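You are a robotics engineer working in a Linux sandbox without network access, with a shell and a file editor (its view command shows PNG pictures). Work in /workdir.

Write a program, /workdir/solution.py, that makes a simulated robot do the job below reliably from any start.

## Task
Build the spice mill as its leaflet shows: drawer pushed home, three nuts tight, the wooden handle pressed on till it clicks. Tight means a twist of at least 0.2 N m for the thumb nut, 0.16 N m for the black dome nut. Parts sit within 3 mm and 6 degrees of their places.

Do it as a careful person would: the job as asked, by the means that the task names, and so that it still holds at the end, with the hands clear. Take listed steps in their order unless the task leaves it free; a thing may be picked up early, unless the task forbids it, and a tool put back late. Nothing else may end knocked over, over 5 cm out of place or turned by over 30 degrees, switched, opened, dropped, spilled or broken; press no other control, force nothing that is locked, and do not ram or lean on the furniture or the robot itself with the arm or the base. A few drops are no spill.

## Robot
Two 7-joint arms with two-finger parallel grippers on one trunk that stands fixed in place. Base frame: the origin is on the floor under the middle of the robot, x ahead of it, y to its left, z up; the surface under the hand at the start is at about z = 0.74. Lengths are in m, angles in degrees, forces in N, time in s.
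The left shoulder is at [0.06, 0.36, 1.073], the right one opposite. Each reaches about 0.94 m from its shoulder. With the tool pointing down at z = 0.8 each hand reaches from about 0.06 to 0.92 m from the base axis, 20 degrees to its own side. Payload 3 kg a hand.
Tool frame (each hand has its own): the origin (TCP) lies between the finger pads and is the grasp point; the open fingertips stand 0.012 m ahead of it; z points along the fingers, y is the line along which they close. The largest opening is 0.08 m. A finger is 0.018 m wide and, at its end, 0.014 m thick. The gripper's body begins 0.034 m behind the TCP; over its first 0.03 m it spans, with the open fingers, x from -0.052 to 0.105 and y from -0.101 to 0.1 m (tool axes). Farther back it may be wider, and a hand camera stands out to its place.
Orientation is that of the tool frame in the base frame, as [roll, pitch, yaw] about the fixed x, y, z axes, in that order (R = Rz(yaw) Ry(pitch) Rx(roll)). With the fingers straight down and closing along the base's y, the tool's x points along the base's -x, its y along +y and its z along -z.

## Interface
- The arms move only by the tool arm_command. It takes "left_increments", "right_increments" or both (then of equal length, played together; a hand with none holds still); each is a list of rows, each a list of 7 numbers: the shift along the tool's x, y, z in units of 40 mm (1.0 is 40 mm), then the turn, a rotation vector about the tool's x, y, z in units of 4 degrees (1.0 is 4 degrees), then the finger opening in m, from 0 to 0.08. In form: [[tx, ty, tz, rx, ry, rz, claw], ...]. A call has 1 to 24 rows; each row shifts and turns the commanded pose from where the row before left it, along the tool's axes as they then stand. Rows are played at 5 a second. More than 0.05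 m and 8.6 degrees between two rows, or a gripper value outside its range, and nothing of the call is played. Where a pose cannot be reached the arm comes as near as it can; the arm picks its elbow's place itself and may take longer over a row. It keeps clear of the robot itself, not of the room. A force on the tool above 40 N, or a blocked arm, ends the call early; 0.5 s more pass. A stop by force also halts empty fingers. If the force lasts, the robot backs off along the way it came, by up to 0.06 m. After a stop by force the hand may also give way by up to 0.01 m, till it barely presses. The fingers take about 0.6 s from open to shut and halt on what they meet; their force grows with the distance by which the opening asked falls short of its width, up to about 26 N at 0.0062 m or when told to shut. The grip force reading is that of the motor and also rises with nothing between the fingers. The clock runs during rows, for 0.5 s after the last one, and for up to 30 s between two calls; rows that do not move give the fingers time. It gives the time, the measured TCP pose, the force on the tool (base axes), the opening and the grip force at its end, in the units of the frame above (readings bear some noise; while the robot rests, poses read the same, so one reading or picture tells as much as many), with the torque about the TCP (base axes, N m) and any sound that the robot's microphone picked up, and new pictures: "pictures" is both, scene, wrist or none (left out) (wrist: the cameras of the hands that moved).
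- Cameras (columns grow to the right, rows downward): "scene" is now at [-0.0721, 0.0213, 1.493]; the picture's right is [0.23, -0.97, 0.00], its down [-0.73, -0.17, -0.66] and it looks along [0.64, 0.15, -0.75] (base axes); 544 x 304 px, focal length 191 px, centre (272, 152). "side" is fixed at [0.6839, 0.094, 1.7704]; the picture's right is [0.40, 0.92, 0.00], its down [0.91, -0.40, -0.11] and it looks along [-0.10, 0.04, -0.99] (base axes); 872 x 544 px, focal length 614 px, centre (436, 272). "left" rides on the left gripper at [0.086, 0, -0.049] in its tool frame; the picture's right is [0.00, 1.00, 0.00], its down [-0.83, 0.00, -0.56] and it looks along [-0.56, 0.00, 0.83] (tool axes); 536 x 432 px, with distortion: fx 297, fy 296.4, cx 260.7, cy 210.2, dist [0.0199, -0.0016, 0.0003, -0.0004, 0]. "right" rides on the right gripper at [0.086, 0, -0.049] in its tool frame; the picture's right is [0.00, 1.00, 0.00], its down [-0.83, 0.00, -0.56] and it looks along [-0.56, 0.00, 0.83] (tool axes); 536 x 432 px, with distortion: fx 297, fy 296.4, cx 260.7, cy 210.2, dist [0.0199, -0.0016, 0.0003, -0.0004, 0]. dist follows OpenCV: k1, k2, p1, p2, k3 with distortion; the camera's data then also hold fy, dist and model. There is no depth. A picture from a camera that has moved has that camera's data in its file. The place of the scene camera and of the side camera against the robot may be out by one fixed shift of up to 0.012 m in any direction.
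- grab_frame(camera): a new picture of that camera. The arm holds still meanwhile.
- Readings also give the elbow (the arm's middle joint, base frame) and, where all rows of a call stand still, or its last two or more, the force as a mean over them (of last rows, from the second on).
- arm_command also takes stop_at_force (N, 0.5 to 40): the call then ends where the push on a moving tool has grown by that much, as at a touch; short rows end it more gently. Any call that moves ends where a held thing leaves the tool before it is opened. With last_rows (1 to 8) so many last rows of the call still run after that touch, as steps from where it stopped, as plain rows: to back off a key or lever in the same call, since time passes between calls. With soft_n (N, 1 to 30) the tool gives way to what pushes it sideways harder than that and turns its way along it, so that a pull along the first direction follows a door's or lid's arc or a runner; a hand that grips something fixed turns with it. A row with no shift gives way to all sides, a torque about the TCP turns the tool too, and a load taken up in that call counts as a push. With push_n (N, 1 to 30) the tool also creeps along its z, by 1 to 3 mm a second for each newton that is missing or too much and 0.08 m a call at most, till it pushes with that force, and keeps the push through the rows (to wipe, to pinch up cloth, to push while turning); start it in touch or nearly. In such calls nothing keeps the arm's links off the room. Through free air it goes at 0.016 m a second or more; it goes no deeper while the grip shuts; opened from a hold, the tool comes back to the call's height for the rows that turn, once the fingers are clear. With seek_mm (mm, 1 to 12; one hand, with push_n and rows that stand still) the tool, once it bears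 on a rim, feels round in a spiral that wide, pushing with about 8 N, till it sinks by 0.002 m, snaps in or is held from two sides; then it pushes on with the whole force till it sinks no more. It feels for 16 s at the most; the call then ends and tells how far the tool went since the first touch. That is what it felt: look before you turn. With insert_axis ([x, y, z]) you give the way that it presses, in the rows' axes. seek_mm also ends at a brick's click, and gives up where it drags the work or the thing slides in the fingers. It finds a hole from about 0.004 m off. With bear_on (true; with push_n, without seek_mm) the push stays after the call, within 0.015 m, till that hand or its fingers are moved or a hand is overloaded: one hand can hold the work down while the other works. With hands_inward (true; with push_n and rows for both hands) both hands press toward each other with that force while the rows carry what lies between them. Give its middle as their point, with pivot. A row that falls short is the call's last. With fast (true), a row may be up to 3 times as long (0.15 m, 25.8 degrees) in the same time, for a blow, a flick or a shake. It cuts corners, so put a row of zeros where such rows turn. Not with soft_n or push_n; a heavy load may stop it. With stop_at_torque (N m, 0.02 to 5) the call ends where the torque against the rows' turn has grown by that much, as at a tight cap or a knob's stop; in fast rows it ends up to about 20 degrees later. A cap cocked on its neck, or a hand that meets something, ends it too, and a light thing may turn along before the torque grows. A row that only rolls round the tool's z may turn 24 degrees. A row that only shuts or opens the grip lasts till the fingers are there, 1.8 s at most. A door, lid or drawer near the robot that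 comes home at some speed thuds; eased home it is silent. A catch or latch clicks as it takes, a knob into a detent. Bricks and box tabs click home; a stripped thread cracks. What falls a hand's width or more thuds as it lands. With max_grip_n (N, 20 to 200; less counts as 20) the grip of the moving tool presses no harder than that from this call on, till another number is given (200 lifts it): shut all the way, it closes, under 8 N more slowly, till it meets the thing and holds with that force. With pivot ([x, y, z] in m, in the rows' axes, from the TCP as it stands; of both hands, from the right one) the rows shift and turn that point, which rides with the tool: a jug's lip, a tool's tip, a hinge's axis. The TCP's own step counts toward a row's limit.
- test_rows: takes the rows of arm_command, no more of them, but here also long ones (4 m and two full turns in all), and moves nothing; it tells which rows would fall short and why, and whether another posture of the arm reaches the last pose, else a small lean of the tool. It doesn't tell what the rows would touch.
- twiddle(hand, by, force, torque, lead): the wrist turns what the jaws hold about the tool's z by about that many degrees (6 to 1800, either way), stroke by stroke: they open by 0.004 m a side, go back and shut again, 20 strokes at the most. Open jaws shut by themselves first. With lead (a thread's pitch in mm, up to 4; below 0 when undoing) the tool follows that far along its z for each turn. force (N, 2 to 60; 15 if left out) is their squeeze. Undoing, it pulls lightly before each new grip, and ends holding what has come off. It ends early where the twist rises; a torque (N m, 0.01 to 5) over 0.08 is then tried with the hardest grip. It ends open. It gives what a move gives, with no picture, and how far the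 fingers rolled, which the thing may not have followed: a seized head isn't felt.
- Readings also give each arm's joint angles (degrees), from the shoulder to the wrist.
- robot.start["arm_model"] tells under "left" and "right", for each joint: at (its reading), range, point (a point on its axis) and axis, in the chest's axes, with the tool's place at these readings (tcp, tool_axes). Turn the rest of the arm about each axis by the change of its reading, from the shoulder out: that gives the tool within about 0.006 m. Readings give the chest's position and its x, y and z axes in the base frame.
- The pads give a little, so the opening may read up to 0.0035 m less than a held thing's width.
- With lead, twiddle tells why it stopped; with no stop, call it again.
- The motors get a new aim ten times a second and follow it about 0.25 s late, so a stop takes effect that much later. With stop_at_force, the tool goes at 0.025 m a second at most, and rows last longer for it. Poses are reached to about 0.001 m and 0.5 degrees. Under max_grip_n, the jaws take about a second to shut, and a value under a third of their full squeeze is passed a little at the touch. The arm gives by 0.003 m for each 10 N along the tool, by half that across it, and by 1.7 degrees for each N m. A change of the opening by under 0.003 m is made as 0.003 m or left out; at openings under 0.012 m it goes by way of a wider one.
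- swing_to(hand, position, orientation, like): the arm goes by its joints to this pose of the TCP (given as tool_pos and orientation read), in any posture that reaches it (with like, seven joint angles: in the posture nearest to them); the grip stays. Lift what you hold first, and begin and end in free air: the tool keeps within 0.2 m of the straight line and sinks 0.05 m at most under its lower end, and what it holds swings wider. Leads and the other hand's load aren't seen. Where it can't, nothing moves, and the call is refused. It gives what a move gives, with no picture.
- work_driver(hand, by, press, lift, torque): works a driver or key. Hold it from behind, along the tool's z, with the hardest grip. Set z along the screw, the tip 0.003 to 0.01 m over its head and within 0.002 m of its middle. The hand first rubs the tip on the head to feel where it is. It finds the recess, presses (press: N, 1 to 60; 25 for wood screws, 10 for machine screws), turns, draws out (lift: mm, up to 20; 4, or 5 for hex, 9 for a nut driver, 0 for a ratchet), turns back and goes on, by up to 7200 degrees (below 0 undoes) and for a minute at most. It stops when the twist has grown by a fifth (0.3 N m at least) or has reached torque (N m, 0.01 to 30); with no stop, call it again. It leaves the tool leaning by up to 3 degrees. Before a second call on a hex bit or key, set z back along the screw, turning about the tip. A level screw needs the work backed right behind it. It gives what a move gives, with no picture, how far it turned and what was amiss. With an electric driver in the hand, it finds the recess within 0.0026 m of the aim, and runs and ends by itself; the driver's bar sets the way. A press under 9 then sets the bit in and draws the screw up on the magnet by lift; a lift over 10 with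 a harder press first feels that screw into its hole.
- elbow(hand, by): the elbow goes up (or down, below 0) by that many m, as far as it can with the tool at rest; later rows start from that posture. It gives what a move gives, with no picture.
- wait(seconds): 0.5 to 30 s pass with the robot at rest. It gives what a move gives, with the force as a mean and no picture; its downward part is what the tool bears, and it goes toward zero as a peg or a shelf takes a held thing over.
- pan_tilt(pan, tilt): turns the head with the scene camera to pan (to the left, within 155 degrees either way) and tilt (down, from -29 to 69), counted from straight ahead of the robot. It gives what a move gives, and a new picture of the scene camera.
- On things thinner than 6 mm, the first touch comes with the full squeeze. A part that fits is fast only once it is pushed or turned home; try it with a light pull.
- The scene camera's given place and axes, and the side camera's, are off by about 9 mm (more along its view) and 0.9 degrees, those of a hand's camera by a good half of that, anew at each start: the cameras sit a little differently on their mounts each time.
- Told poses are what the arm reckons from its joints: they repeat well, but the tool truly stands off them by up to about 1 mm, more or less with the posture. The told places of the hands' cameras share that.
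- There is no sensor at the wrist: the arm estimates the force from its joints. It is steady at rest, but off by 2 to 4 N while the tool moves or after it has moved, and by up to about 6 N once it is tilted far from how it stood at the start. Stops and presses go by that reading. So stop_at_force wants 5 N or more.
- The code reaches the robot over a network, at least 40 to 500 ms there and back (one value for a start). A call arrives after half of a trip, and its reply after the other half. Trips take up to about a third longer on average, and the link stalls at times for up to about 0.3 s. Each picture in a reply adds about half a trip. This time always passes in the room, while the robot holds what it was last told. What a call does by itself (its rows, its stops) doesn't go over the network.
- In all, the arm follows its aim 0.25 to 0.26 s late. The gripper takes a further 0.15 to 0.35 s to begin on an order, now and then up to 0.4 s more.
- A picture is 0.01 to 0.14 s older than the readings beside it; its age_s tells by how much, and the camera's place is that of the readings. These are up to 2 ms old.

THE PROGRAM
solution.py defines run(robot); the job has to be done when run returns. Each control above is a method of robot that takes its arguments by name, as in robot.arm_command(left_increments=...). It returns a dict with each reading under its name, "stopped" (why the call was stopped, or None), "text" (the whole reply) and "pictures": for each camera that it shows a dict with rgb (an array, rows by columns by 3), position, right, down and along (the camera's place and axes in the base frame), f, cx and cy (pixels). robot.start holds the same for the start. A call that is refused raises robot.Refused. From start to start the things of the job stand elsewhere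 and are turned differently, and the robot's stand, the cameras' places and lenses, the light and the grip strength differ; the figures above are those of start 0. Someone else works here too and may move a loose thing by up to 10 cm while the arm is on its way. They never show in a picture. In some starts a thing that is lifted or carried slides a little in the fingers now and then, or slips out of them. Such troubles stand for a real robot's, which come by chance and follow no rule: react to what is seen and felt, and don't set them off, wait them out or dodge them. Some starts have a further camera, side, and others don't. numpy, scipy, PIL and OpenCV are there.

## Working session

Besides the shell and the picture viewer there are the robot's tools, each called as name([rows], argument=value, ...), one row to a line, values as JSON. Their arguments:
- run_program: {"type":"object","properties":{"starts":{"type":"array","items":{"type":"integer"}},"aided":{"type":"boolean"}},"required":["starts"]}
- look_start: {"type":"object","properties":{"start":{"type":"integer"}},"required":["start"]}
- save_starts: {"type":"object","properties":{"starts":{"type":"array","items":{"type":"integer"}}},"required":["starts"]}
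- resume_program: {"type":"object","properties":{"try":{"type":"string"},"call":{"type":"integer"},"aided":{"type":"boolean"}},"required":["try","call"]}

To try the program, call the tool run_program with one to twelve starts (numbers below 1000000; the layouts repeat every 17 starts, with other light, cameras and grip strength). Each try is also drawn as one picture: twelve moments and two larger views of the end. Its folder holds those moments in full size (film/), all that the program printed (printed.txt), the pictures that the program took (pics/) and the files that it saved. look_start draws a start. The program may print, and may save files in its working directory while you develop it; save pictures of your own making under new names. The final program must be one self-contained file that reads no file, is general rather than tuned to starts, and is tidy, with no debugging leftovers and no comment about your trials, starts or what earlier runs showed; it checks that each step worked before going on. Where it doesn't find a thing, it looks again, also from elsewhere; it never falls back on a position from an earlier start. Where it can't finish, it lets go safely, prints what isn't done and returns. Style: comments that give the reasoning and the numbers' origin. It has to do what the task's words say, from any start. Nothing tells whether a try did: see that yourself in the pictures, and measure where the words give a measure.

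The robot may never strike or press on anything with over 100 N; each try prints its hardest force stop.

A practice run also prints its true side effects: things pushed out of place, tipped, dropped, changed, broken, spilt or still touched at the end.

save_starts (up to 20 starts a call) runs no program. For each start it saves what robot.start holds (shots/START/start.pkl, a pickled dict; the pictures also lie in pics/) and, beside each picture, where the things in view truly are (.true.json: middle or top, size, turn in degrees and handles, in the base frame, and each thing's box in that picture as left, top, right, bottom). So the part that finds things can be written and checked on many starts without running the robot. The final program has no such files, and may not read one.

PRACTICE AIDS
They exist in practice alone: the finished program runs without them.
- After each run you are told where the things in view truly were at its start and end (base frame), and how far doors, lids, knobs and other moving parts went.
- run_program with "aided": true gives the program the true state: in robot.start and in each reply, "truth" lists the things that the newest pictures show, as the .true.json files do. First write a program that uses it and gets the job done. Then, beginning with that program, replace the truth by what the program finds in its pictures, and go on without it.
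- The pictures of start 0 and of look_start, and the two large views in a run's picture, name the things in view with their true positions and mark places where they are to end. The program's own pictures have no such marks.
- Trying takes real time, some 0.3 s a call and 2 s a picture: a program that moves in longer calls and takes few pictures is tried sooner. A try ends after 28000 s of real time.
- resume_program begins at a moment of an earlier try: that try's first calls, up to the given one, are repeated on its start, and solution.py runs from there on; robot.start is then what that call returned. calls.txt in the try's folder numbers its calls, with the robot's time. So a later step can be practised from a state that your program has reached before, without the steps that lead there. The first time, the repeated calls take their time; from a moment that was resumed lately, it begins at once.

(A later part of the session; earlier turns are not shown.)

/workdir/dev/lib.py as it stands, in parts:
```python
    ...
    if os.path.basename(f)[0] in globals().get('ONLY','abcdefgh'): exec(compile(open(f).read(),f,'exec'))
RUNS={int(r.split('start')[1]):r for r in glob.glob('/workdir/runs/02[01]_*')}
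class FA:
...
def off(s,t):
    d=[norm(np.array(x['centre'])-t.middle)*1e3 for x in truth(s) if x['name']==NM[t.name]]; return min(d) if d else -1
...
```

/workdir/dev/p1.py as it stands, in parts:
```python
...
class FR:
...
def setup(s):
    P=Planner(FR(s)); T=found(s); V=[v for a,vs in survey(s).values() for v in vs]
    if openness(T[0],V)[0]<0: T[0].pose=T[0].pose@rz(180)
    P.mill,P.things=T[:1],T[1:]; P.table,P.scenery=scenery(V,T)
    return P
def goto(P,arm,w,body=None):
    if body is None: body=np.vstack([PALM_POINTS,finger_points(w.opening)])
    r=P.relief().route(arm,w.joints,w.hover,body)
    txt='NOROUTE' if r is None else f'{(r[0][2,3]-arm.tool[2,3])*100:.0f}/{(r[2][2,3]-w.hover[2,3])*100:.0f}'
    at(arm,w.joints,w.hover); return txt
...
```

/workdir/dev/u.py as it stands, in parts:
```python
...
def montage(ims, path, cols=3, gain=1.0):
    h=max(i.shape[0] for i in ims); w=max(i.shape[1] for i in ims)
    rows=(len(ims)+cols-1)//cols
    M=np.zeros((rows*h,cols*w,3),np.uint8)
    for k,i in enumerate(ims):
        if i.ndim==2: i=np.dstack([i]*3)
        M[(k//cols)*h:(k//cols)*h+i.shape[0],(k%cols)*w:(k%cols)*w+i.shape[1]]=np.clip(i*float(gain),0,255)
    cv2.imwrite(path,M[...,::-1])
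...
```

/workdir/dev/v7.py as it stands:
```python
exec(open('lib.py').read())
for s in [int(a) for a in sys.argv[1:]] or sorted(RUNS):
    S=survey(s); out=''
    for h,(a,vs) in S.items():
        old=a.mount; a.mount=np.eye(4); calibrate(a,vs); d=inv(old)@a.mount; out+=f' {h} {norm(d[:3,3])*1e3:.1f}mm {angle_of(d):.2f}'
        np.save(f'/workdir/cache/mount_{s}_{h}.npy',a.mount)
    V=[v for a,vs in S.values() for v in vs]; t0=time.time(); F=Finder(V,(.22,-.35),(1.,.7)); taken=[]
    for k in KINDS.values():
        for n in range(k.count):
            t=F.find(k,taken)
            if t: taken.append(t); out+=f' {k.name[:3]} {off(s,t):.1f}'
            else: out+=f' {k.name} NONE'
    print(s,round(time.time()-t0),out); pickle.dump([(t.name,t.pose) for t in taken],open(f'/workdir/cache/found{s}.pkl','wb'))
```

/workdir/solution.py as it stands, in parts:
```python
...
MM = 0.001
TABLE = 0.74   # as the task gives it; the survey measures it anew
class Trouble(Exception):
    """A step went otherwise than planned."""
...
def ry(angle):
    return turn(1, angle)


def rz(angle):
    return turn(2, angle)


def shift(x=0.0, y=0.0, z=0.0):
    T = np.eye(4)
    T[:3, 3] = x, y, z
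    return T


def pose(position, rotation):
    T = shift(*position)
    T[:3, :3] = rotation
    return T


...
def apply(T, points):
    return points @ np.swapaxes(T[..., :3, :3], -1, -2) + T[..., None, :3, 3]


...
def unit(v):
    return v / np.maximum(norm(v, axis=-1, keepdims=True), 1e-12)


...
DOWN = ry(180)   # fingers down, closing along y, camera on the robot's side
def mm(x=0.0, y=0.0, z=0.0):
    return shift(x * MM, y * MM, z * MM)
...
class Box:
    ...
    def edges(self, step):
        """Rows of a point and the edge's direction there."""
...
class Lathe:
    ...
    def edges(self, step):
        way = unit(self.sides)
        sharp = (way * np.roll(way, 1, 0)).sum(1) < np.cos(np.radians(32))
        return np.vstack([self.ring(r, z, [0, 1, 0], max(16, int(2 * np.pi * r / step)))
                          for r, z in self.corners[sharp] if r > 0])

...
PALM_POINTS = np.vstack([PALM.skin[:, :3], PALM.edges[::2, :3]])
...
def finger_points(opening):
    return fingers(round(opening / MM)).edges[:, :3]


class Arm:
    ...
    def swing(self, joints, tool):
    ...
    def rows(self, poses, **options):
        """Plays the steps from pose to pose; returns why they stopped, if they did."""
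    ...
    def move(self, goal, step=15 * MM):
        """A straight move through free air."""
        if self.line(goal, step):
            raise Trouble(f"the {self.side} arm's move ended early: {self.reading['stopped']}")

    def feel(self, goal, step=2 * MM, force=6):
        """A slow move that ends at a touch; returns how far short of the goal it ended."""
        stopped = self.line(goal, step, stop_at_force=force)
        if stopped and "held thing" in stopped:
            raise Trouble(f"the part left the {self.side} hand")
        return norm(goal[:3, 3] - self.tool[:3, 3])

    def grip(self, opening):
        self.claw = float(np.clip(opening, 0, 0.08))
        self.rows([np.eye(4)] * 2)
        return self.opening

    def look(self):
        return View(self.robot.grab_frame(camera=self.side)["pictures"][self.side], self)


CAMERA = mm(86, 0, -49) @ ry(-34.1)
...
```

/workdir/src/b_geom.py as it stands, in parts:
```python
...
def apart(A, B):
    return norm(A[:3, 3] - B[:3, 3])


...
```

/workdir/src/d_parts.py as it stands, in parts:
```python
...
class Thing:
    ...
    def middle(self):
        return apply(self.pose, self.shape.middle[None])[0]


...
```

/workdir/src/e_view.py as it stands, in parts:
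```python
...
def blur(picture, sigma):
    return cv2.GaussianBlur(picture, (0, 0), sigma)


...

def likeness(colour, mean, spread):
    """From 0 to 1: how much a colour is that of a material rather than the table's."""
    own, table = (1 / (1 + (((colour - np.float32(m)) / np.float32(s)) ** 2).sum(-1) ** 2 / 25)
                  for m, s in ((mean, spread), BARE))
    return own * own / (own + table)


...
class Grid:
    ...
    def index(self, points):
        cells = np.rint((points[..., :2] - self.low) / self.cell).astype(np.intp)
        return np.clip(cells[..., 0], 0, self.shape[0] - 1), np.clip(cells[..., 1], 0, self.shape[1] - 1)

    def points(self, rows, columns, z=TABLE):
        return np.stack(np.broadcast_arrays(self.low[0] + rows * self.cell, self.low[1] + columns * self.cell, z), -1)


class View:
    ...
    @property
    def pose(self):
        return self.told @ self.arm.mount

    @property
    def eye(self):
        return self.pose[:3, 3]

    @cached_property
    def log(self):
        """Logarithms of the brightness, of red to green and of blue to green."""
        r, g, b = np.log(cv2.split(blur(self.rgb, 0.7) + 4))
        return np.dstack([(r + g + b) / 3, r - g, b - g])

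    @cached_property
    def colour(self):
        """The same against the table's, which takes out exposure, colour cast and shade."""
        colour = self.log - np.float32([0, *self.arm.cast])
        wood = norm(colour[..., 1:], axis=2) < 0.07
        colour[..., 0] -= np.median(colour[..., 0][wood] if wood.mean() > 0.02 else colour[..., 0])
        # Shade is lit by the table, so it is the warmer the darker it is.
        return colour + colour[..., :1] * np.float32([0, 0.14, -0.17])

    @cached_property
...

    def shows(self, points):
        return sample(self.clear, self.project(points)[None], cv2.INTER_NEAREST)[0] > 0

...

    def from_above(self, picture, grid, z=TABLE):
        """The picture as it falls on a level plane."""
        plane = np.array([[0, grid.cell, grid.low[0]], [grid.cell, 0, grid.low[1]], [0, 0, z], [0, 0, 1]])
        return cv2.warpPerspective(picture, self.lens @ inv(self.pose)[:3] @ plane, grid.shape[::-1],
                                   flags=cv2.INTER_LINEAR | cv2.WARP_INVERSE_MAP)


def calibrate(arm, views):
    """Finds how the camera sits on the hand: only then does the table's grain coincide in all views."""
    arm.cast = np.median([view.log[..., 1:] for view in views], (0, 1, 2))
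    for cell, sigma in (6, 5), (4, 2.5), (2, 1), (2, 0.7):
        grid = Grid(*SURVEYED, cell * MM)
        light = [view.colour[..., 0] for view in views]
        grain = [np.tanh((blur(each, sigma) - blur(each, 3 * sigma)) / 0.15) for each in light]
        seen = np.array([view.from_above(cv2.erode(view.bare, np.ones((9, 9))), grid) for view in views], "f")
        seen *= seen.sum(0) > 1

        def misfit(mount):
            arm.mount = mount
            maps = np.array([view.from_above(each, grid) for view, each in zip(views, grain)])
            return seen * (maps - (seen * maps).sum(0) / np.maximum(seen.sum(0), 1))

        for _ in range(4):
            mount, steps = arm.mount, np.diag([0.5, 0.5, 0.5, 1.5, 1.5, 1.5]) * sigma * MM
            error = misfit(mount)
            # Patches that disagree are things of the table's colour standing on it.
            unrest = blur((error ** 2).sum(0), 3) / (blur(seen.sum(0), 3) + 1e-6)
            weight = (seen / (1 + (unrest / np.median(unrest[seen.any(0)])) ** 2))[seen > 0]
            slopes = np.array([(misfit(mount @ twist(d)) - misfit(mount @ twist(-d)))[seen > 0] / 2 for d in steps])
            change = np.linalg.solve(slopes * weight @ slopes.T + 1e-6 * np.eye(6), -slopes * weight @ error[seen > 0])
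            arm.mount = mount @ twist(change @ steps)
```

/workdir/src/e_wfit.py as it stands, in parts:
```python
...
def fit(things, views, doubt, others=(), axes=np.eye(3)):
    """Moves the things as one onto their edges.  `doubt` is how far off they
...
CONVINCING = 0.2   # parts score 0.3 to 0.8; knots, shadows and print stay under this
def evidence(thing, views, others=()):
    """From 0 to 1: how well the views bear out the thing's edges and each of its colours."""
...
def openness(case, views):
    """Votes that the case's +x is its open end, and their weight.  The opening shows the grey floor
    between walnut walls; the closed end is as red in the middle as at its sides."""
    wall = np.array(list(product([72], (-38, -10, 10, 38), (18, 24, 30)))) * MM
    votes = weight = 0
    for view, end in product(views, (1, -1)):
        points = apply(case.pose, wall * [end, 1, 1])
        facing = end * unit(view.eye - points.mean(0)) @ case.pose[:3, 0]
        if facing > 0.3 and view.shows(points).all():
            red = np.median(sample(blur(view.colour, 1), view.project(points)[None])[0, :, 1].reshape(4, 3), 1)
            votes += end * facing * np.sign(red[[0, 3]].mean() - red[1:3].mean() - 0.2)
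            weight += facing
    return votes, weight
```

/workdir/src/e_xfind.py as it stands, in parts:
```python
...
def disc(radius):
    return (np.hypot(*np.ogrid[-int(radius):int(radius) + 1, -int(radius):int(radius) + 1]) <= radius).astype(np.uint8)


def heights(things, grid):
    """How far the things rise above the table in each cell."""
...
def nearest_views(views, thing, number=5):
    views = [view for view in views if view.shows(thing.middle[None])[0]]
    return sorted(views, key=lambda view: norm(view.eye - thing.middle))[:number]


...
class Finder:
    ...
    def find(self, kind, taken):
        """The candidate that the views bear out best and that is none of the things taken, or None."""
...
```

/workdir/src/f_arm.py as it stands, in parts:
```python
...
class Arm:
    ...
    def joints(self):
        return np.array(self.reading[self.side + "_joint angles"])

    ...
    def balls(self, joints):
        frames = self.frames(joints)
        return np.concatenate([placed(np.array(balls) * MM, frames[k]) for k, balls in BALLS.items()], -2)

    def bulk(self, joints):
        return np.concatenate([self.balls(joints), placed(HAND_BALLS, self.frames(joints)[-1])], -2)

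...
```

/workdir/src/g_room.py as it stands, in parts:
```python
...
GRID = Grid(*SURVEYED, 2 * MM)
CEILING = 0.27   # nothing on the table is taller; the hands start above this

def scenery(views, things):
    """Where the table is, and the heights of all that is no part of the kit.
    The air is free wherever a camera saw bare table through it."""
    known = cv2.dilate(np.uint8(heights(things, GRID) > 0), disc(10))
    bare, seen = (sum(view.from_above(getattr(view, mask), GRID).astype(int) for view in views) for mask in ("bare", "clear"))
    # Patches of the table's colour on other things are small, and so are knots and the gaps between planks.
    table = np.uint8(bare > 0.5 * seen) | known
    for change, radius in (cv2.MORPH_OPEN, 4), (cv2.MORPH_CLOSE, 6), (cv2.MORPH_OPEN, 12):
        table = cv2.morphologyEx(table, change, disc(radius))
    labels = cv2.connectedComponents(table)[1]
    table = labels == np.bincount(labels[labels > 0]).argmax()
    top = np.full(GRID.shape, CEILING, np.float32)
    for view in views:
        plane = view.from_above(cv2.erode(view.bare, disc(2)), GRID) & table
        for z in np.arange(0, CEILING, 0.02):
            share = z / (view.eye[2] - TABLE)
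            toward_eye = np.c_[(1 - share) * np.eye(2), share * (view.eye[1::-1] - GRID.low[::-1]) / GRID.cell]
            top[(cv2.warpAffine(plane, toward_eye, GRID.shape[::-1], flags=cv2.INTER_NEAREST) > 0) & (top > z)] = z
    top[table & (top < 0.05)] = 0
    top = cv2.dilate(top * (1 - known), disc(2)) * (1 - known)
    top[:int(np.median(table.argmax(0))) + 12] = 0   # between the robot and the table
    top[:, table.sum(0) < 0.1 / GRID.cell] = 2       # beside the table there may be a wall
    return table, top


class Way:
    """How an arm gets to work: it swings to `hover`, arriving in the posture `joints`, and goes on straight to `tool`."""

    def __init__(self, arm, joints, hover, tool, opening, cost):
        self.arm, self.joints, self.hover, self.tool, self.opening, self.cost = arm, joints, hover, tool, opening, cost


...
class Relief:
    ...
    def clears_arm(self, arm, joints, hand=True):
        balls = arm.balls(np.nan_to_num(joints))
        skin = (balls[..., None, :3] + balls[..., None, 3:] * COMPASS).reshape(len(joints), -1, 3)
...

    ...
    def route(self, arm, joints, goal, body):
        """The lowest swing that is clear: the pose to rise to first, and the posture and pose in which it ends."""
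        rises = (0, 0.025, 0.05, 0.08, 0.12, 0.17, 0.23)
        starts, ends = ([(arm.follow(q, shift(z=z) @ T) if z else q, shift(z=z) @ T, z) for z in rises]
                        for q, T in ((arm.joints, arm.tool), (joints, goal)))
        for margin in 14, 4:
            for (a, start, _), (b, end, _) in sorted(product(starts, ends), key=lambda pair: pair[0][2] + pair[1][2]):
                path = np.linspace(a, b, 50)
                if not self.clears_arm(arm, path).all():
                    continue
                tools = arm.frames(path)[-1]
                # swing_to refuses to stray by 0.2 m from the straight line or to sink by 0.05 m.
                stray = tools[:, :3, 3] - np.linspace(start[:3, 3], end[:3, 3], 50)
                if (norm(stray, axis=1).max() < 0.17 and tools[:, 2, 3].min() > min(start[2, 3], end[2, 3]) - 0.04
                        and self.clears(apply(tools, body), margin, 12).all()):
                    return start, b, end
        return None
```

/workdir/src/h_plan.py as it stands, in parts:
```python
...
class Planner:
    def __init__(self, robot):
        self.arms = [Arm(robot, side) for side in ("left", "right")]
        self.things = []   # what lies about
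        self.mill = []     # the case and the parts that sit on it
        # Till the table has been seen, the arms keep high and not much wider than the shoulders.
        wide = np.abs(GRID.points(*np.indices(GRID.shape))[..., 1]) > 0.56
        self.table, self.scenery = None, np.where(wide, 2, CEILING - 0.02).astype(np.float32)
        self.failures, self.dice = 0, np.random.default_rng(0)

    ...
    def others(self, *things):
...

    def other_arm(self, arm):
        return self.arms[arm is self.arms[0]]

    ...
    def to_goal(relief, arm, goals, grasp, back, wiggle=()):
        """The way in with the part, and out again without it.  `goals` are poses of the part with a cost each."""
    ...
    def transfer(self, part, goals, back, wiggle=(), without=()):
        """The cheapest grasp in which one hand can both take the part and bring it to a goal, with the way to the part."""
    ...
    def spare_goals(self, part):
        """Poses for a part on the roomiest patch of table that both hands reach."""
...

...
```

```bash
cd /workdir && cat > src/i_job.py <<'E'
# ---------------------------------------------------------------------------
# Looking and handling.
# ---------------------------------------------------------------------------

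# The left camera's x and y, how far it looks up from straight down, and where to; the right one mirrors it.
SURVEY = [(0.34, 0.31, 8, 15), (0.44, 0.31, 12, 25), (0.52, 0.31, 26, 80), (0.56, 0.31, 14, 25), (0.65, 0.31, 28, 55),
          (0.65, 0.28, 34, 5), (0.63, 0.15, 40, 0), (0.63, 0.11, 26, -45), (0.55, 0.11, 18, -90), (0.46, 0.11, 18, -125),
          (0.42, 0.13, 15, -60)]
# Sideways offsets to try when a part meets a rim: holes here take a part from about 1.5 mm off.
NUDGES = [(0, 0)] + [(r * np.cos(a), r * np.sin(a)) for r, n in ((1.5, 6), (3, 10)) for a in np.arange(n) * 2 * np.pi / n]


class Hands(Planner):
    def travel(self, arm, joints, goal):
        body = [PALM_POINTS, finger_points(arm.opening)]
        if arm.load:
            body.append(apply(inv(arm.grasp.pose), arm.load.shape.edges[:, :3]))
        route = self.relief().route(arm, joints, goal, np.vstack(body))
        if not route:
            if goal is arm.park or apart(arm.tool, arm.park) < 0.01:
                raise Trouble(f"the {arm.side} arm finds no clear way")
            self.park(arm)
            return self.travel(arm, joints, goal)
        start, posture, end = route
        if apart(start, arm.tool) > MM:
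            arm.move(start)
        arm.exit = None
        arm.swing(posture, end)
        if apart(end, goal) > MM:
            arm.swing(joints, goal)

    def park(self, arm):
        if apart(arm.tool, arm.park) > 0.01:
            self.travel(arm, arm.park_joints, arm.park)

    def go(self, way, alone=True):
        if not way:
            raise Trouble("no hand has room to get there")
        if alone:
            self.park(self.other_arm(way.arm))
        self.travel(way.arm, way.joints, way.hover)
        if not way.arm.load:
            way.arm.grip(way.opening)
        return way.arm

    def scan(self):
        """Pictures of the whole table by both hand cameras, from other places after each failure."""
        views, aside = [], 0.02 * np.sin(2.4 * self.failures)
        for arm in self.arms:
            self.park(self.other_arm(arm))
            own, relief = [], self.relief()
            for x, y, lean, heading in SURVEY:
                camera = shift(x + aside, y * arm.outward, 1.11) @ rz(heading * arm.outward + 500 * aside) @ ry(-lean)
                way = relief.way(arm, [camera @ DOWN @ rz(90) @ inv(CAMERA)], 0.08)
                if way:
                    own.append(self.go(way).look())
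            if arm.cast is None:
                calibrate(arm, own)
            views += own
        return views

    def measure(self, things, views, doubt):
        """Fits things to the views as one; returns whether the first of them is borne out there."""
        before = [thing.pose for thing in things]
        fit(things, views, doubt, self.others(*things))
        seen = evidence(things[0], views, self.others(things[0])) > CONVINCING
        for thing, T in zip(things, before):
            thing.pose = thing.pose if seen else T
        return seen

    def survey(self):
        """Keeps what is still where it was, finds what is not, and maps the rest."""
        views = self.scan()
        finder = Finder(views, (0.2, -0.4), (1, 0.7))
        self.things = [thing for thing in self.things if self.measure([thing], nearest_views(views, thing), thing.kind.doubt)]
        if not (self.mill and self.measure(self.mill, nearest_views(views, self.mill[0]), KINDS["case"].doubt)):
            self.find_mill(finder)
        for kind in KINDS.values():
            for _ in range(kind.count - sum(thing.kind is kind for thing in self.others())):
                self.things += filter(None, [finder.find(kind, self.others())])
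        self.table, self.scenery = scenery(views, self.others())

    def find_mill(self, finder):
        case = finder.find(KINDS["case"], self.things)
        if not case:
            raise Trouble("the case is not in sight")
        if len(self.mill) > 1:   # it was moved with the drawer in, and is taken not to have been turned about
            facing = case.pose[:3, 0] @ self.case[:3, 0]
        else:
            facing = openness(case, finder.views)
        if not facing:
            raise Trouble("the case's open end is not in sight")
        case.pose = case.pose @ rz(0 if facing > 0 else 180)
        self.mill = [case] + [Thing(part.kind, case.pose @ inv(self.case) @ part.pose) for part in self.mill[1:]]

    def measure_mill(self, views, *held):
        self.things += held   # what the hand holds hides a piece of the mill
        seen = self.measure(self.mill, views, (2, 2, 0, 0, 0, 1.5))
        self.things = [thing for thing in self.things if thing not in held]
        if not seen:
            raise Trouble("the mill is not where it was")

    def take(self, part, grasp, way):
        """Looks at the part from close by, grips it and checks the grip by its width."""
        arm, held = self.go(way), inv(part.pose) @ way.tool
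        if not self.measure([part], [arm.look()], np.where(np.isin(np.arange(6), (0, 1, 5)), 1.5, 0.3) * part.kind.doubt):
            raise Trouble(f"the {part.name} is not where it was")
        tool = part.pose @ held
        arm.exit = tool @ HOVER
        arm.move(tool @ mm(z=-40))
        if arm.feel(tool, 3 * MM, 8) > 2.5 * MM and arm.feel(tool, 2 * MM, 10) > 2.5 * MM:
            raise Trouble(f"the fingers met something on their way to the {part.name}")
        if abs(arm.grip(0) - grasp.width + MM) > 2.5 * MM:
            raise Trouble(f"the fingers did not close on the {part.name}")
        self.things.remove(part)
        arm.load, arm.grasp, arm.exit = part, grasp, None
        arm.move(mm(z=20) @ arm.tool, 6 * MM)
        return arm

    def let_go(self, arm):
        """Opens the fingers a little and draws them back along themselves."""
        part, arm.load = arm.load, None
        self.things.append(part)
        arm.exit = arm.tool @ HOVER
        arm.grip(arm.grasp.opening)
        arm.move(arm.exit)

    def set_down(self, arm):
        """Puts what the hand holds on a roomy patch of table."""
        part, (goals, back) = arm.load, self.spare_goals(arm.load)
        way = self.to_goal(self.relief(), arm, goals, arm.grasp, back)
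        self.go(way)
        arm.feel(mm(z=-1) @ way.tool)
        part.pose = way.tool @ inv(arm.grasp.pose)
        self.let_go(arm)
        if not self.measure([part], [arm.look()], (3, 3, 0, 0, 0, part.kind.doubt[5])):
            raise Trouble(f"the {part.name} is not where it was put")

    def set_aside(self, part):
        plan = self.transfer(part, *self.spare_goals(part))
        if plan:
            self.set_down(self.take(part, *plan))
        return bool(plan)

    def fetch(self, step):
        """Takes a part of the step's kind.  One that no hand can bring straight to the mill
        is first put down where both reach it, and what is in the way is set aside."""
        for _ in range(4):
            parts = [thing for thing in self.things if thing.kind is step.kind]
            goals, back = self.goals(step)
            for part in parts:
                plan = self.transfer(part, goals, back, step.wiggle)
                if plan:
                    return self.take(part, *plan)
            if not parts:
                # Only the crank is long and light enough to lie on a small part and hide it.
                any(self.set_aside(thing) for thing in self.things if thing.name == "crank" and thing.middle[2] > TABLE + 14 * MM)
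                raise Trouble(f"no {step.kind.name} is in sight")
            near = sorted((thing for thing in self.things if thing.kind.grasps), key=lambda thing: apart(thing.pose, parts[0].pose))
            if not any(self.set_aside(thing) for thing in near[:4] if thing is parts[0]
                       or self.transfer(parts[0], *self.spare_goals(parts[0]), without=[thing])):
                break
        raise Trouble(f"no hand can get at the {step.kind.name}")

    def insert(self, arm, step):
        """Brings the held part to the mill, sees where both are, and feels the part in."""
        part, (goals, back) = arm.load, self.goals(step)
        way = self.to_goal(self.relief(), arm, goals, arm.grasp, back, step.wiggle)
        if not way:
            raise Trouble(f"there is no room to fit the {part.name}")
        goal = inv(self.case) @ way.tool @ inv(arm.grasp.pose)
        self.go(way)
        view = arm.look()
        part.pose = arm.tool @ inv(arm.grasp.pose)
        self.measure_mill([view], part)
        # The pads fix the part along their closing line; it can only have slid or turned between them.
        fit([part], [view], (1, 0.3, 1, 0.3, 2, 0.3), self.mill, arm.tool[:3, :3])
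        held, goal = inv(part.pose) @ arm.tool, self.case @ goal
        inward = -unit(back)
        arm.exit = shift(*back - 6 * MM * inward) @ goal @ held
        side = np.array([np.cross(inward, self.case[:3, 1]), self.case[:3, 1]])
        nudges, wiggles, nudge, wiggle, gap = list(NUDGES), list(step.wiggle), np.zeros(2), 0, norm(back) + 2 * MM
        while True:
            aim = shift(*MM * nudge @ side) @ goal @ rz(wiggle) @ held
            arm.move(shift(*-(gap + 3 * MM) * inward) @ aim, 4 * MM)
            arm.feel(shift(*1.5 * MM * inward) @ aim)
            gap = (aim[:3, 3] - arm.tool[:3, 3]) @ inward
            if gap < 3 * MM:
                break
            arm.move(shift(*-3 * MM * inward) @ arm.tool, 4 * MM)
            if wiggles and gap < norm(back) - 5 * MM:
                wiggle = wiggles.pop(0)
            elif nudges:
                nudge, wiggle = np.array(nudges.pop(0)), 0
            else:
                raise Trouble(f"the {part.name} does not go on")
        if abs(wiggle) > 3:   # the spindle turns with the crank
            arm.rows([mm(z=0.5) @ goal @ rz(angle) @ held for angle in np.linspace(wiggle, 0, 11)])
        part.pose = goal
        self.let_go(arm)
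E
python3 - <<'E'
p='/workdir/src/e_wfit.py'; s=open(p).read()
s=s.replace('''"""Votes that the case's +x is its open end, and their weight.  The opening shows the grey floor
    between walnut walls; the closed end is as red in the middle as at its sides."""''','''"""Votes that the case's +x is its open end.  The opening shows the grey floor between walnut
    walls; the closed end is as red in the middle as at its sides."""''')
s=s.replace("    votes = weight = 0\n","    votes = 0\n").replace("            weight += facing\n    return votes, weight\n","    return votes\n").replace("if facing > 0.3 and","if facing > 0.25 and")
open(p,'w').write(s)
E
sed -i 's/openness(T\[0\],V)\[0\]/openness(T[0],V)/' dev/p1.py
cat > dev/t17.py <<'E'
def run(robot):
    H=Hands(robot); V=H.scan()
    print(len(V),[(a.side,np.round(np.mean(a.cameras,0)*1e3,1).tolist()) for a in H.arms])
E
cat > dev/mk2.sh <<'E'
#!/bin/sh
cd /workdir; for f in src/*.py; do cat $f; echo; echo; done > solution.py; for f in "$@"; do cat dev/$f >> solution.py; done
E
chmod +x dev/mk2.sh; dev/mk2.sh t17.py; python3 -c "import ast;ast.parse(open('solution.py').read())"; wc solution.py
```

```text
 1494  9542 75321 solution.py
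```

run_program(starts=[2], aided=true)

```text
start 2: the program crashed; ended at 3 s after 1 calls; force stops 0; side effects: none; picture: runs/022_start2/film.png
truly, at the start (base frame, m): mill case middle [0.48, 0.229, 0.802], turned -69.0 degrees; mill drawer middle [0.401, 0.021, 0.758], turned 156.0 degrees; grinding ring middle [0.664, 0.179, 0.751], turned -7.0 degrees; mill spindle middle [0.555, 0.477, 0.792], turned -56.0 degrees; copper hopper middle [0.84, 0.546, 0.76], turned -19.0 degrees; bridge bar middle [0.651, -0.005, 0.758], turned -104.0 degrees; nylon washer middle [0.77, -0.003, 0.756], turned -104.0 degrees; steel collar middle [0.737, 0.497, 0.748], turned 134.0 degrees; red crank middle [0.731, -0.083, 0.761], turned -104.0 degrees; thumb nut middle [0.669, 0.495, 0.747], turned -137.0 degrees; thumb nut middle [0.598, 0.162, 0.747], turned 46.0 degrees; black dome nut middle [0.899, 0.429, 0.751], turned -152.0 degrees; wooden crank handle middle [0.651, 0.245, 0.753], turned -162.0 degrees; mill parts rest middle [0.704, -0.018, 0.747], turned -104.0 degrees; spindle holder middle [0.596, 0.443, 0.749], turned -103.0 degrees; brass post middle [0.55, -0.219, 0.787], turned -90.0 degrees
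truly, at the end (base frame, m): mill case middle [0.48, 0.229, 0.802], turned -69.0 degrees; mill drawer middle [0.401, 0.021, 0.758], turned 156.0 degrees; grinding ring middle [0.664, 0.179, 0.751], turned -7.0 degrees; mill spindle middle [0.555, 0.477, 0.792], turned -56.0 degrees; copper hopper middle [0.84, 0.546, 0.76], turned -19.0 degrees; bridge bar middle [0.651, -0.005, 0.758], turned -104.0 degrees; nylon washer middle [0.77, -0.003, 0.756], turned -104.0 degrees; steel collar middle [0.737, 0.497, 0.748], turned 134.0 degrees; red crank middle [0.731, -0.083, 0.761], turned -104.0 degrees; thumb nut middle [0.669, 0.495, 0.747], turned -137.0 degrees; thumb nut middle [0.598, 0.162, 0.747], turned 46.0 degrees; black dome nut middle [0.899, 0.429, 0.751], turned -152.0 degrees; wooden crank handle middle [0.651, 0.245, 0.753], turned -162.0 degrees; spindle holder middle [0.596, 0.443, 0.749], turned -103.0 degrees; brass post middle [0.55, -0.351, 0.787], turned -90.0 degrees; brass post middle [0.55, -0.307, 0.787], turned -90.0 degrees
Traceback (most recent call last):
  File "solution.py", line 1493, in run
    H=Hands(robot); V=H.scan()
                      ~~~~~~^^
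  File "solution.py", line 1345, in scan
    own.append(self.go(way).look())
               ~~~~~~~^^^^^
  File "solution.py", line 1330, in go
    self.travel(way.arm, way.joints, way.hover)
    ~~~~~~~~~~~^^^^^^^^^^^^^^^^^^^^^^^^^^^^^^^^
  File "solution.py", line 1311, in travel
    self.park(arm)
    ~~~~~~~~~^^^^^
  File "solution.py", line 1323, in park
    self.travel(arm, arm.park_joints, arm.park)
    ~~~~~~~~~~~^^^^^^^^^^^^^^^^^^^^^^^^^^^^^^^^
  File "solution.py", line 1310, in travel
    raise Trouble(f"the {arm.side} arm finds no clear way")
<run_path>.Trouble: the left arm finds no clear way
```

```bash
cd /workdir/dev && cat > p4.py <<'E'
ONLY='abcdefghi'
exec(open('p1.py').read().split("if __name__")[0])
np.set_printoptions(precision=2,suppress=True,linewidth=200)
for s in range(17):
    H=Hands(FR(s)); R=H.relief(); out=''
    for a in H.arms:
        b=a.balls(a.joints); body=np.vstack([PALM_POINTS, finger_points(a.opening)])
        out+=f' {a.tool[:3,3]} y{np.abs(b[:,1]+a.outward*b[:,3]).max():.2f} {R.clears_arm(a,a.joints[None])} {R.route(a,a.park_joints,a.park,body) is not None}'
    print(s,out)
H=Hands(FR(2)); R=H.relief()
for a in H.arms:
  for x, y, lean, heading in SURVEY:
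    camera = shift(x, y * a.outward, 1.11) @ rz(heading * a.outward) @ ry(-lean); T=camera @ DOWN @ rz(90) @ inv(CAMERA)
    w=R.way(a,[T],.08); print(a.side,T[:3,3],w and (w.joints.round(),round(w.cost,1),goto(H,a,w)))
E
python3 p4.py
```

```text
0  [0.46 0.27 1.04] y0.47 [ True] True [ 0.59 -0.19  1.03] y0.44 [ True] True
1  [0.47 0.39 1.08] y0.52 [ True] True [ 0.56 -0.16  1.09] y0.45 [ True] True
2  [0.45 0.44 1.04] y0.55 [False] False [ 0.65 -0.01  1.03] y0.40 [ True] True
3  [0.44 0.4  1.06] y0.52 [ True] True [0.48 0.04 1.07] y0.42 [ True] True
4  [0.55 0.31 1.07] y0.47 [ True] True [ 0.51 -0.11  1.08] y0.44 [ True] True
5  [0.57 0.36 1.09] y0.50 [ True] True [ 0.56 -0.13  1.06] y0.44 [ True] True
6  [0.54 0.42 1.01] y0.55 [False] False [ 0.48 -0.04  1.01] y0.42 [ True] True
7  [0.44 0.37 1.01] y0.50 [ True] True [ 0.53 -0.11  1.07] y0.44 [ True] True
8  [0.57 0.31 1.02] y0.47 [ True] True [ 0.5  -0.13  1.11] y0.45 [ True] True
9  [0.51 0.39 1.02] y0.52 [ True] True [ 0.66 -0.19  1.03] y0.44 [ True] True
10  [0.44 0.39 1.04] y0.52 [ True] True [0.48 0.06 1.03] y0.41 [ True] True
11  [0.49 0.46 1.07] y0.57 [False] False [0.48 0.01 1.03] y0.42 [ True] True
12  [0.57 0.31 1.07] y0.47 [ True] True [ 0.41 -0.06  1.11] y0.47 [ True] True
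13  [0.57 0.4  1.09] y0.53 [ True] True [ 0.6  -0.1   1.04] y0.42 [ True] True
14  [0.42 0.36 1.1 ] y0.49 [ True] True [ 0.56 -0.15  1.06] y0.44 [ True] True
15  [0.51 0.38 1.08] y0.51 [ True] True [ 0.52 -0.09  1.09] y0.43 [ True] True
16  [0.44 0.36 1.1 ] y0.50 [ True] True [ 0.52 -0.14  1.1 ] y0.45 [ True] True
left [0.39 0.32 1.03] (array([ -2., -19.,   4., 142.,   8.,  81.,  13.]), np.float64(0.0), 'NOROUTE')
left [0.5  0.34 1.03] (array([  4.,  -5.,  -4., 128.,   9.,  78.,  21.]), np.float64(0.0), '0/0')
left [0.53 0.39 1.05] (array([ -9., -10.,   3., 133.,  10.,  60.,  69.]), np.float64(0.1), '0/0')
left [0.62 0.34 1.03] (array([ -6.,  15.,   6., 102.,   7.,  81.,  23.]), np.float64(0.1), '0/0')
left [0.7  0.38 1.05] (array([-6., 18.,  3., 96.,  4., 70., 51.]), np.float64(0.0), '0/0')
left [0.74 0.29 1.06] (array([ 6., 24., -0., 87.,  0., 69., 11.]), np.float64(0.0), '0/0')
left [0.72 0.15 1.07] (array([18., 23.,  0., 89., -2., 63., 19.]), np.float64(0.0), '0/0')
left [0.69 0.05 1.05] (array([ 25.,  34.,   3.,  72.,  -4.,  82., -17.]), np.float64(0.1), '0/0')
left [0.55 0.04 1.04] (array([ 32.,  13.,   5., 104., -15.,  73., -47.]), np.float64(0.2), '0/0')
left [0.42 0.05 1.04] (array([ 34.,  -9.,  11., 134., -17.,  59., -71.]), np.float64(0.3), '0/0')
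left [0.45 0.07 1.04] (array([ 52.,   2., -14., 119.,  -7.,  77., -19.]), np.float64(0.5), '0/0')
right [ 0.39 -0.32  1.03] (array([  5., -19.,  -3., 143.,   7.,  81.,  15.]), np.float64(0.1), '0/0')
right [ 0.5  -0.34  1.03] (array([  2.,  -5.,  -3., 128.,   9.,  78.,  21.]), np.float64(0.0), '0/0')
right [ 0.53 -0.39  1.05] (array([ -9., -10.,   3., 133.,  10.,  60.,  69.]), np.float64(0.1), '0/0')
right [ 0.62 -0.34  1.03] (array([ -6.,  15.,   6., 102.,   7.,  81.,  23.]), np.float64(0.1), '0/0')
right [ 0.7  -0.38  1.05] (array([-5., 18.,  3., 96.,  4., 70., 51.]), np.float64(0.0), '0/0')
right [ 0.74 -0.29  1.06] (array([ 7., 24., -1., 87.,  0., 69., 11.]), np.float64(0.0), '0/0')
right [ 0.72 -0.15  1.07] (array([18., 23.,  0., 89., -2., 63., 19.]), np.float64(0.0), '0/0')
right [ 0.69 -0.05  1.05] (array([ 25.,  34.,   3.,  72.,  -4.,  82., -17.]), np.float64(0.1), '0/0')
right [ 0.55 -0.04  1.04] (array([ 32.,  13.,   5., 104., -15.,  73., -47.]), np.float64(0.2), '0/0')
right [ 0.42 -0.05  1.04] (array([ 34.,  -9.,  11., 134., -16.,  59., -71.]), np.float64(0.3), '0/0')
right [ 0.45 -0.07  1.04] (array([ 54.,   2., -16., 119.,  -6.,  77., -19.]), np.float64(0.6), '0/0')
```

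```bash
cd /workdir && python3 - <<'E'
p='src/h_plan.py'; s=open(p).read()
s=s.replace('''        # Till the table has been seen, the arms keep high and not much wider than the shoulders.
        wide = np.abs(GRID.points(*np.indices(GRID.shape))[..., 1]) > 0.56
''','''        # Till the table has been seen, the arms keep high and hardly wider than they stand at first.
        width = max(0.52, *(np.abs(arm.bulk(arm.joints)[:, 1]).max() + 0.06 for arm in self.arms)) + 0.04
        wide = np.abs(GRID.points(*np.indices(GRID.shape))[..., 1]) > width
''')
open(p,'w').write(s)
p='src/g_room.py'; s=open(p).read()
s=s.replace('''        for margin in 14, 4:
''','''        for margin, skip in (14, 0), (4, 8):   # the second round may leave a place that is tighter than the margins
''').replace("if not self.clears_arm(arm, path).all():","if not self.clears_arm(arm, path[skip:]).all():")
open(p,'w').write(s)
E
cd dev; python3 p4.py | grep -c False; python3 p4.py | grep -c NOROUTE; ./mk2.sh t17.py
```

```text
0
0
```

run_program(starts=[2,11], aided=true)

```text
start 2: the program ran to its end; ended at 56 s after 46 calls; force stops 0; side effects: none; picture: runs/023_start2/film.png
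truly, at the start (base frame, m): mill case middle [0.48, 0.229, 0.802], turned -69.0 degrees; mill drawer middle [0.401, 0.021, 0.758], turned 156.0 degrees; grinding ring middle [0.664, 0.179, 0.751], turned -7.0 degrees; mill spindle middle [0.555, 0.477, 0.792], turned -56.0 degrees; copper hopper middle [0.84, 0.546, 0.76], turned -19.0 degrees; bridge bar middle [0.651, -0.005, 0.758], turned -104.0 degrees; nylon washer middle [0.77, -0.003, 0.756], turned -104.0 degrees; steel collar middle [0.737, 0.497, 0.748], turned 134.0 degrees; red crank middle [0.731, -0.083, 0.761], turned -104.0 degrees; thumb nut middle [0.669, 0.495, 0.747], turned -137.0 degrees; thumb nut middle [0.598, 0.162, 0.747], turned 46.0 degrees; black dome nut middle [0.899, 0.429, 0.751], turned -152.0 degrees; wooden crank handle middle [0.651, 0.245, 0.753], turned -162.0 degrees; mill parts rest middle [0.704, -0.018, 0.747], turned -104.0 degrees; spindle holder middle [0.596, 0.443, 0.749], turned -103.0 degrees; brass post middle [0.55, -0.219, 0.787], turned -90.0 degrees
truly, at the end (base frame, m): mill case middle [0.48, 0.229, 0.802], turned -69.0 degrees; mill drawer middle [0.401, 0.021, 0.758], turned 156.0 degrees; grinding ring middle [0.664, 0.179, 0.751], turned -7.0 degrees; mill spindle middle [0.555, 0.477, 0.792], turned -56.0 degrees; copper hopper middle [0.84, 0.546, 0.76], turned -19.0 degrees; bridge bar middle [0.651, -0.005, 0.758], turned -104.0 degrees; nylon washer middle [0.77, -0.003, 0.756], turned -104.0 degrees; steel collar middle [0.737, 0.497, 0.748], turned 134.0 degrees; red crank middle [0.731, -0.083, 0.761], turned -104.0 degrees; thumb nut middle [0.669, 0.495, 0.747], turned -137.0 degrees; thumb nut middle [0.598, 0.162, 0.747], turned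 46.0 degrees; black dome nut middle [0.899, 0.429, 0.751], turned -152.0 degrees; wooden crank handle middle [0.651, 0.245, 0.753], turned -162.0 degrees; brass post middle [0.55, -0.219, 0.787], turned -90.0 degrees; brass post middle [0.55, -0.263, 0.787], turned -90.0 degrees; brass post middle [0.55, -0.307, 0.787], turned -90.0 degrees
22 [('left', [0.0, -0.2, 0.8, -2.1, 0.0, 0.1]), ('right', [0.0, -0.5, 0.1, -2.6, 0.9, 0.7])]

start 11: the program ran to its end; ended at 72 s after 46 calls; force stops 0; side effects: none; picture: runs/023_start11/film.png
truly, at the start (base frame, m): mill case middle [0.554, 0.232, 0.802], turned 20.0 degrees; mill drawer middle [0.518, 0.022, 0.758], turned -179.0 degrees; grinding ring middle [0.34, 0.211, 0.751], turned 80.0 degrees; mill spindle middle [0.534, 0.584, 0.792], turned 10.0 degrees; copper hopper middle [0.688, 0.41, 0.76], turned -73.0 degrees; bridge bar middle [0.648, -0.024, 0.758], turned -90.0 degrees; nylon washer middle [0.763, 0.006, 0.756], turned -90.0 degrees; steel collar middle [0.458, 0.377, 0.748], turned 43.0 degrees; red crank middle [0.717, 0.281, 0.751], turned -68.0 degrees; thumb nut middle [0.547, 0.524, 0.747], turned -165.0 degrees; thumb nut middle [0.834, 0.456, 0.747], turned 14.0 degrees; black dome nut middle [0.692, 0.553, 0.751], turned -170.0 degrees; wooden crank handle middle [0.601, 0.099, 0.753], turned -78.0 degrees; spindle holder middle [0.505, 0.45, 0.749], turned -90.0 degrees; brass post middle [0.5, -0.219, 0.787], turned -90.0 degrees; mill parts rest middle [0.703, -0.024, 0.747], turned -90.0 degrees
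truly, at the end (base frame, m): mill case middle [0.554, 0.232, 0.802], turned 20.0 degrees; mill drawer middle [0.518, 0.022, 0.758], turned -179.0 degrees; grinding ring middle [0.34, 0.211, 0.751], turned 80.0 degrees; mill spindle middle [0.534, 0.584, 0.792], turned 10.0 degrees; copper hopper middle [0.688, 0.41, 0.76], turned -73.0 degrees; bridge bar middle [0.648, -0.024, 0.758], turned -90.0 degrees; nylon washer middle [0.763, 0.006, 0.756], turned -90.0 degrees; steel collar middle [0.458, 0.377, 0.748], turned 43.0 degrees; red crank middle [0.717, 0.281, 0.751], turned -68.0 degrees; thumb nut middle [0.547, 0.524, 0.747], turned -165.0 degrees; thumb nut middle [0.834, 0.456, 0.747], turned 14.0 degrees; black dome nut middle [0.692, 0.553, 0.751], turned -170.0 degrees; wooden crank handle middle [0.601, 0.099, 0.753], turned -78.0 degrees; brass post middle [0.5, -0.219, 0.787], turned -90.0 degrees; brass post middle [0.5, -0.263, 0.787], turned -90.0 degrees; brass post middle [0.5, -0.307, 0.787], turned -90.0 degrees
22 [('left', [0.0, -0.2, 0.8, -2.6, -0.5, -0.9]), ('right', [0.2, 0.1, 0.2, -2.9, 0.4, 0.1])]
```

```bash
cd /workdir && python3 - <<'E'
p='src/e_view.py'; s=open(p).read()
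a=s.index('    def from_above'); b=s.index('def calibrate')
s=s[:a]+'''    def plane(self, grid, z):
        """The homography from a grid's columns and rows at a height to the pixels."""
        return self.lens @ inv(self.pose)[:3] @ [[0, grid.cell, grid.low[0]], [grid.cell, 0, grid.low[1]], [0, 0, z], [0, 0, 1]]

    def from_above(self, picture, grid, z=TABLE):
        """The picture as it falls on a level plane."""
        return warp(picture, self.plane(grid, z), grid.shape)


'''+s[b:]
s=s.replace('''def likeness(''','''def warp(picture, homography, shape):
    return cv2.warpPerspective(picture, homography, shape[::-1], flags=cv2.INTER_LINEAR | cv2.WARP_INVERSE_MAP)


def likeness(''')
s=s.replace('''    def shows(self''','''    @cached_property
    def pattern(self):
        """Light and dark at half size, with the same contrast wherever there is any."""
        light = blur(self.log[..., 0], 1.5)[::2, ::2]
        light -= blur(light, 4)
        return light / np.sqrt(blur(light ** 2, 4) + 0.02 ** 2) * self.clear[::2, ::2]

    def shows(self''')
open(p,'w').write(s)
p='src/g_room.py'; s=open(p).read()
a=s.index('def scenery'); b=s.index('class Way')
s=s[:a]+'''def depths(view, views):
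    """For each pixel the depth at which its pattern matches that of two or more neighbouring views, else 0."""
    near = sorted(views, key=lambda other: apart(other.pose, view.pose) + 0.3 * norm(other.pose[:3, 2] - view.pose[:3, 2]))[1:6]
    best, found, half = np.ones_like(view.pattern), np.zeros_like(view.pattern), np.diag([0.5, 0.5, 1])
    for nearness in np.linspace(1 / 0.16, 1 / 0.6, 80):
        total = 0
        for other in near:
            T = inv(other.pose) @ view.pose
            homography = half @ other.lens @ (T[:3, :3] + np.outer(T[:3, 3], [0, 0, nearness])) @ inv(half @ view.lens)
            total = total + warp(other.pattern, homography, best.shape)
        match = blur(total * view.pattern, 5)
        found[match > best], best = 1 / nearness, np.maximum(match, best)
    return cv2.resize(cv2.erode(found, disc(4)), view.clear.shape[::-1], interpolation=cv2.INTER_NEAREST)


def scenery(views, things):
    """Where the table is, and the heights of all that is no part of the kit.
    The air is free wherever a camera saw through it, to the bare table or to a matched pattern."""
    known = cv2.dilate(np.uint8(heights(things, GRID) > 0), disc(10))
    bare, seen = (sum(view.from_above(getattr(view, mask), GRID).astype(int) for view in views) for mask in ("bare", "clear"))
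    # Patches of the table's colour on other things are small, and so are knots and the gaps between planks.
    table = np.uint8(bare > 0.5 * seen) | known
    for change, radius in (cv2.MORPH_OPEN, 4), (cv2.MORPH_CLOSE, 6), (cv2.MORPH_OPEN, 12):
        table = cv2.morphologyEx(table, change, disc(radius))
    labels = cv2.connectedComponents(table)[1]
    table = np.uint8(labels == np.bincount(labels[labels > 0]).argmax())
    top, points = np.full(GRID.shape, CEILING, np.float32), GRID.points(*np.indices(GRID.shape))
    for view in views:
        on_table = warp(table, inv(view.plane(GRID, TABLE)), view.clear.shape)
        free = depths(view, views) - 6 * MM if (view.clear > on_table).mean() > 0.2 else np.zeros(on_table.shape, "f")
        free = np.where(on_table, np.float32(cv2.erode(view.bare, disc(2))), free * view.clear)
        depth = np.float32((points - view.eye) @ view.pose[:3, 2])
        for z in np.arange(0, CEILING, 0.01):
            limit = sample_nearest(free, view.plane(GRID, TABLE + z))
            top[(limit > np.abs(depth + z * view.pose[2, 2])) & (top > z)] = z
    top[(table > 0) & (top < 0.05)] = 0
    top = cv2.dilate(top * (1 - known), disc(1)) * (1 - known)
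    top[:int(np.median(table.argmax(0))) + 12] = 0   # between the robot and the table
    top[:, table.sum(0) < 0.1 / GRID.cell] = 2       # beside the table there may be a wall
    return table > 0, top


'''.replace("limit = sample_nearest(free, view.plane(GRID, TABLE + z))","limit = view.from_above(free, GRID, TABLE + z, cv2.INTER_NEAREST)")+s[b:]
open(p,'w').write(s)
p='src/e_view.py'; s=open(p).read()
s=s.replace('''def warp(picture, homography, shape):
    return cv2.warpPerspective(picture, homography, shape[::-1], flags=cv2.INTER_LINEAR |''','''def warp(picture, homography, shape, method=cv2.INTER_LINEAR):
    return cv2.warpPerspective(picture, homography, shape[::-1], flags=method |''')
s=s.replace("def from_above(self, picture, grid, z=TABLE):","def from_above(self, picture, grid, z=TABLE, method=cv2.INTER_LINEAR):").replace("return warp(picture, self.plane(grid, z), grid.shape)","return warp(picture, self.plane(grid, z), grid.shape, method)")
open(p,'w').write(s)
p='dev/lib.py'; s=open(p).read()
s=s.replace("RUNS={int(r.split('start')[1]):r for r in glob.glob('/workdir/runs/02[01]_*')}","RUNS={int(r.split('start')[1]):r for r in sorted(glob.glob('/workdir/runs/02[013]_*'))+open('/workdir/cache/runs.txt').read().split()}")
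s=s.replace("[1:9])","[1:12])").replace("[1:9]]","[1:12]]")
open(p,'w').write(s)
E
touch cache/runs.txt; cd dev; grep -n "1:12" lib.py | cut -c1-150; python3 v7.py 2 11 && cat > v15.py <<'E'
exec(open('lib.py').read())
ims=[]
for s in [int(a) for a in sys.argv[1:]]:
    V=[v for a,vs in survey(s).values() for v in vs]; T=found(s); t0=time.time(); R=scenery(V,T); top=R[1]; print(s,round(time.time()-t0,1),end='; ')
    pickle.dump(R,open(f'/workdir/cache/top{s}.pkl','wb'))
    h=np.maximum(top,heights(T,GRID))
    im=cv2.applyColorMap(np.uint8(np.clip(h/.3,0,1)*255),cv2.COLORMAP_TURBO)[...,::-1].copy(); im[h==0]=255
    im=im[::-1,::-1].copy(); cv2.putText(im,str(s),(5,20),0,.7,(0,0,0),2); ims.append(im)
montage(ims,'../pics/maps.png',2)
E
python3 v15.py 2 11 9 0
```

```text
15:        out[h]=(a,[View(pic(f),a) for f in sorted(glob.glob(RUNS[s]+f'/pics/*_{h}.png'))[1:12]])
2 24  left 0.6mm 0.05 right 0.5mm 0.14 cas 1.2 hop 0.8 dra 1.0 bar 1.2 cra 0.7 was 1.7 rin 1.9 nut 1.1 nut 1.5 spi 0.8 dom 1.7 col 2.9 res 1.2 hol 1.1 han 1.3
11 21  left 0.1mm 0.06 right 0.5mm 0.04 cas 0.9 hop 1.2 dra 0.4 bar 0.3 cra 1.4 was 0.6 rin 0.4 nut 0.6 nut 0.5 spi 0.7 dom 1.1 col 1.2 res 0.8 hol 0.8 han 1.2
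2 4.6; 11 2.8; 9 1.4; 0 1.4; 
```

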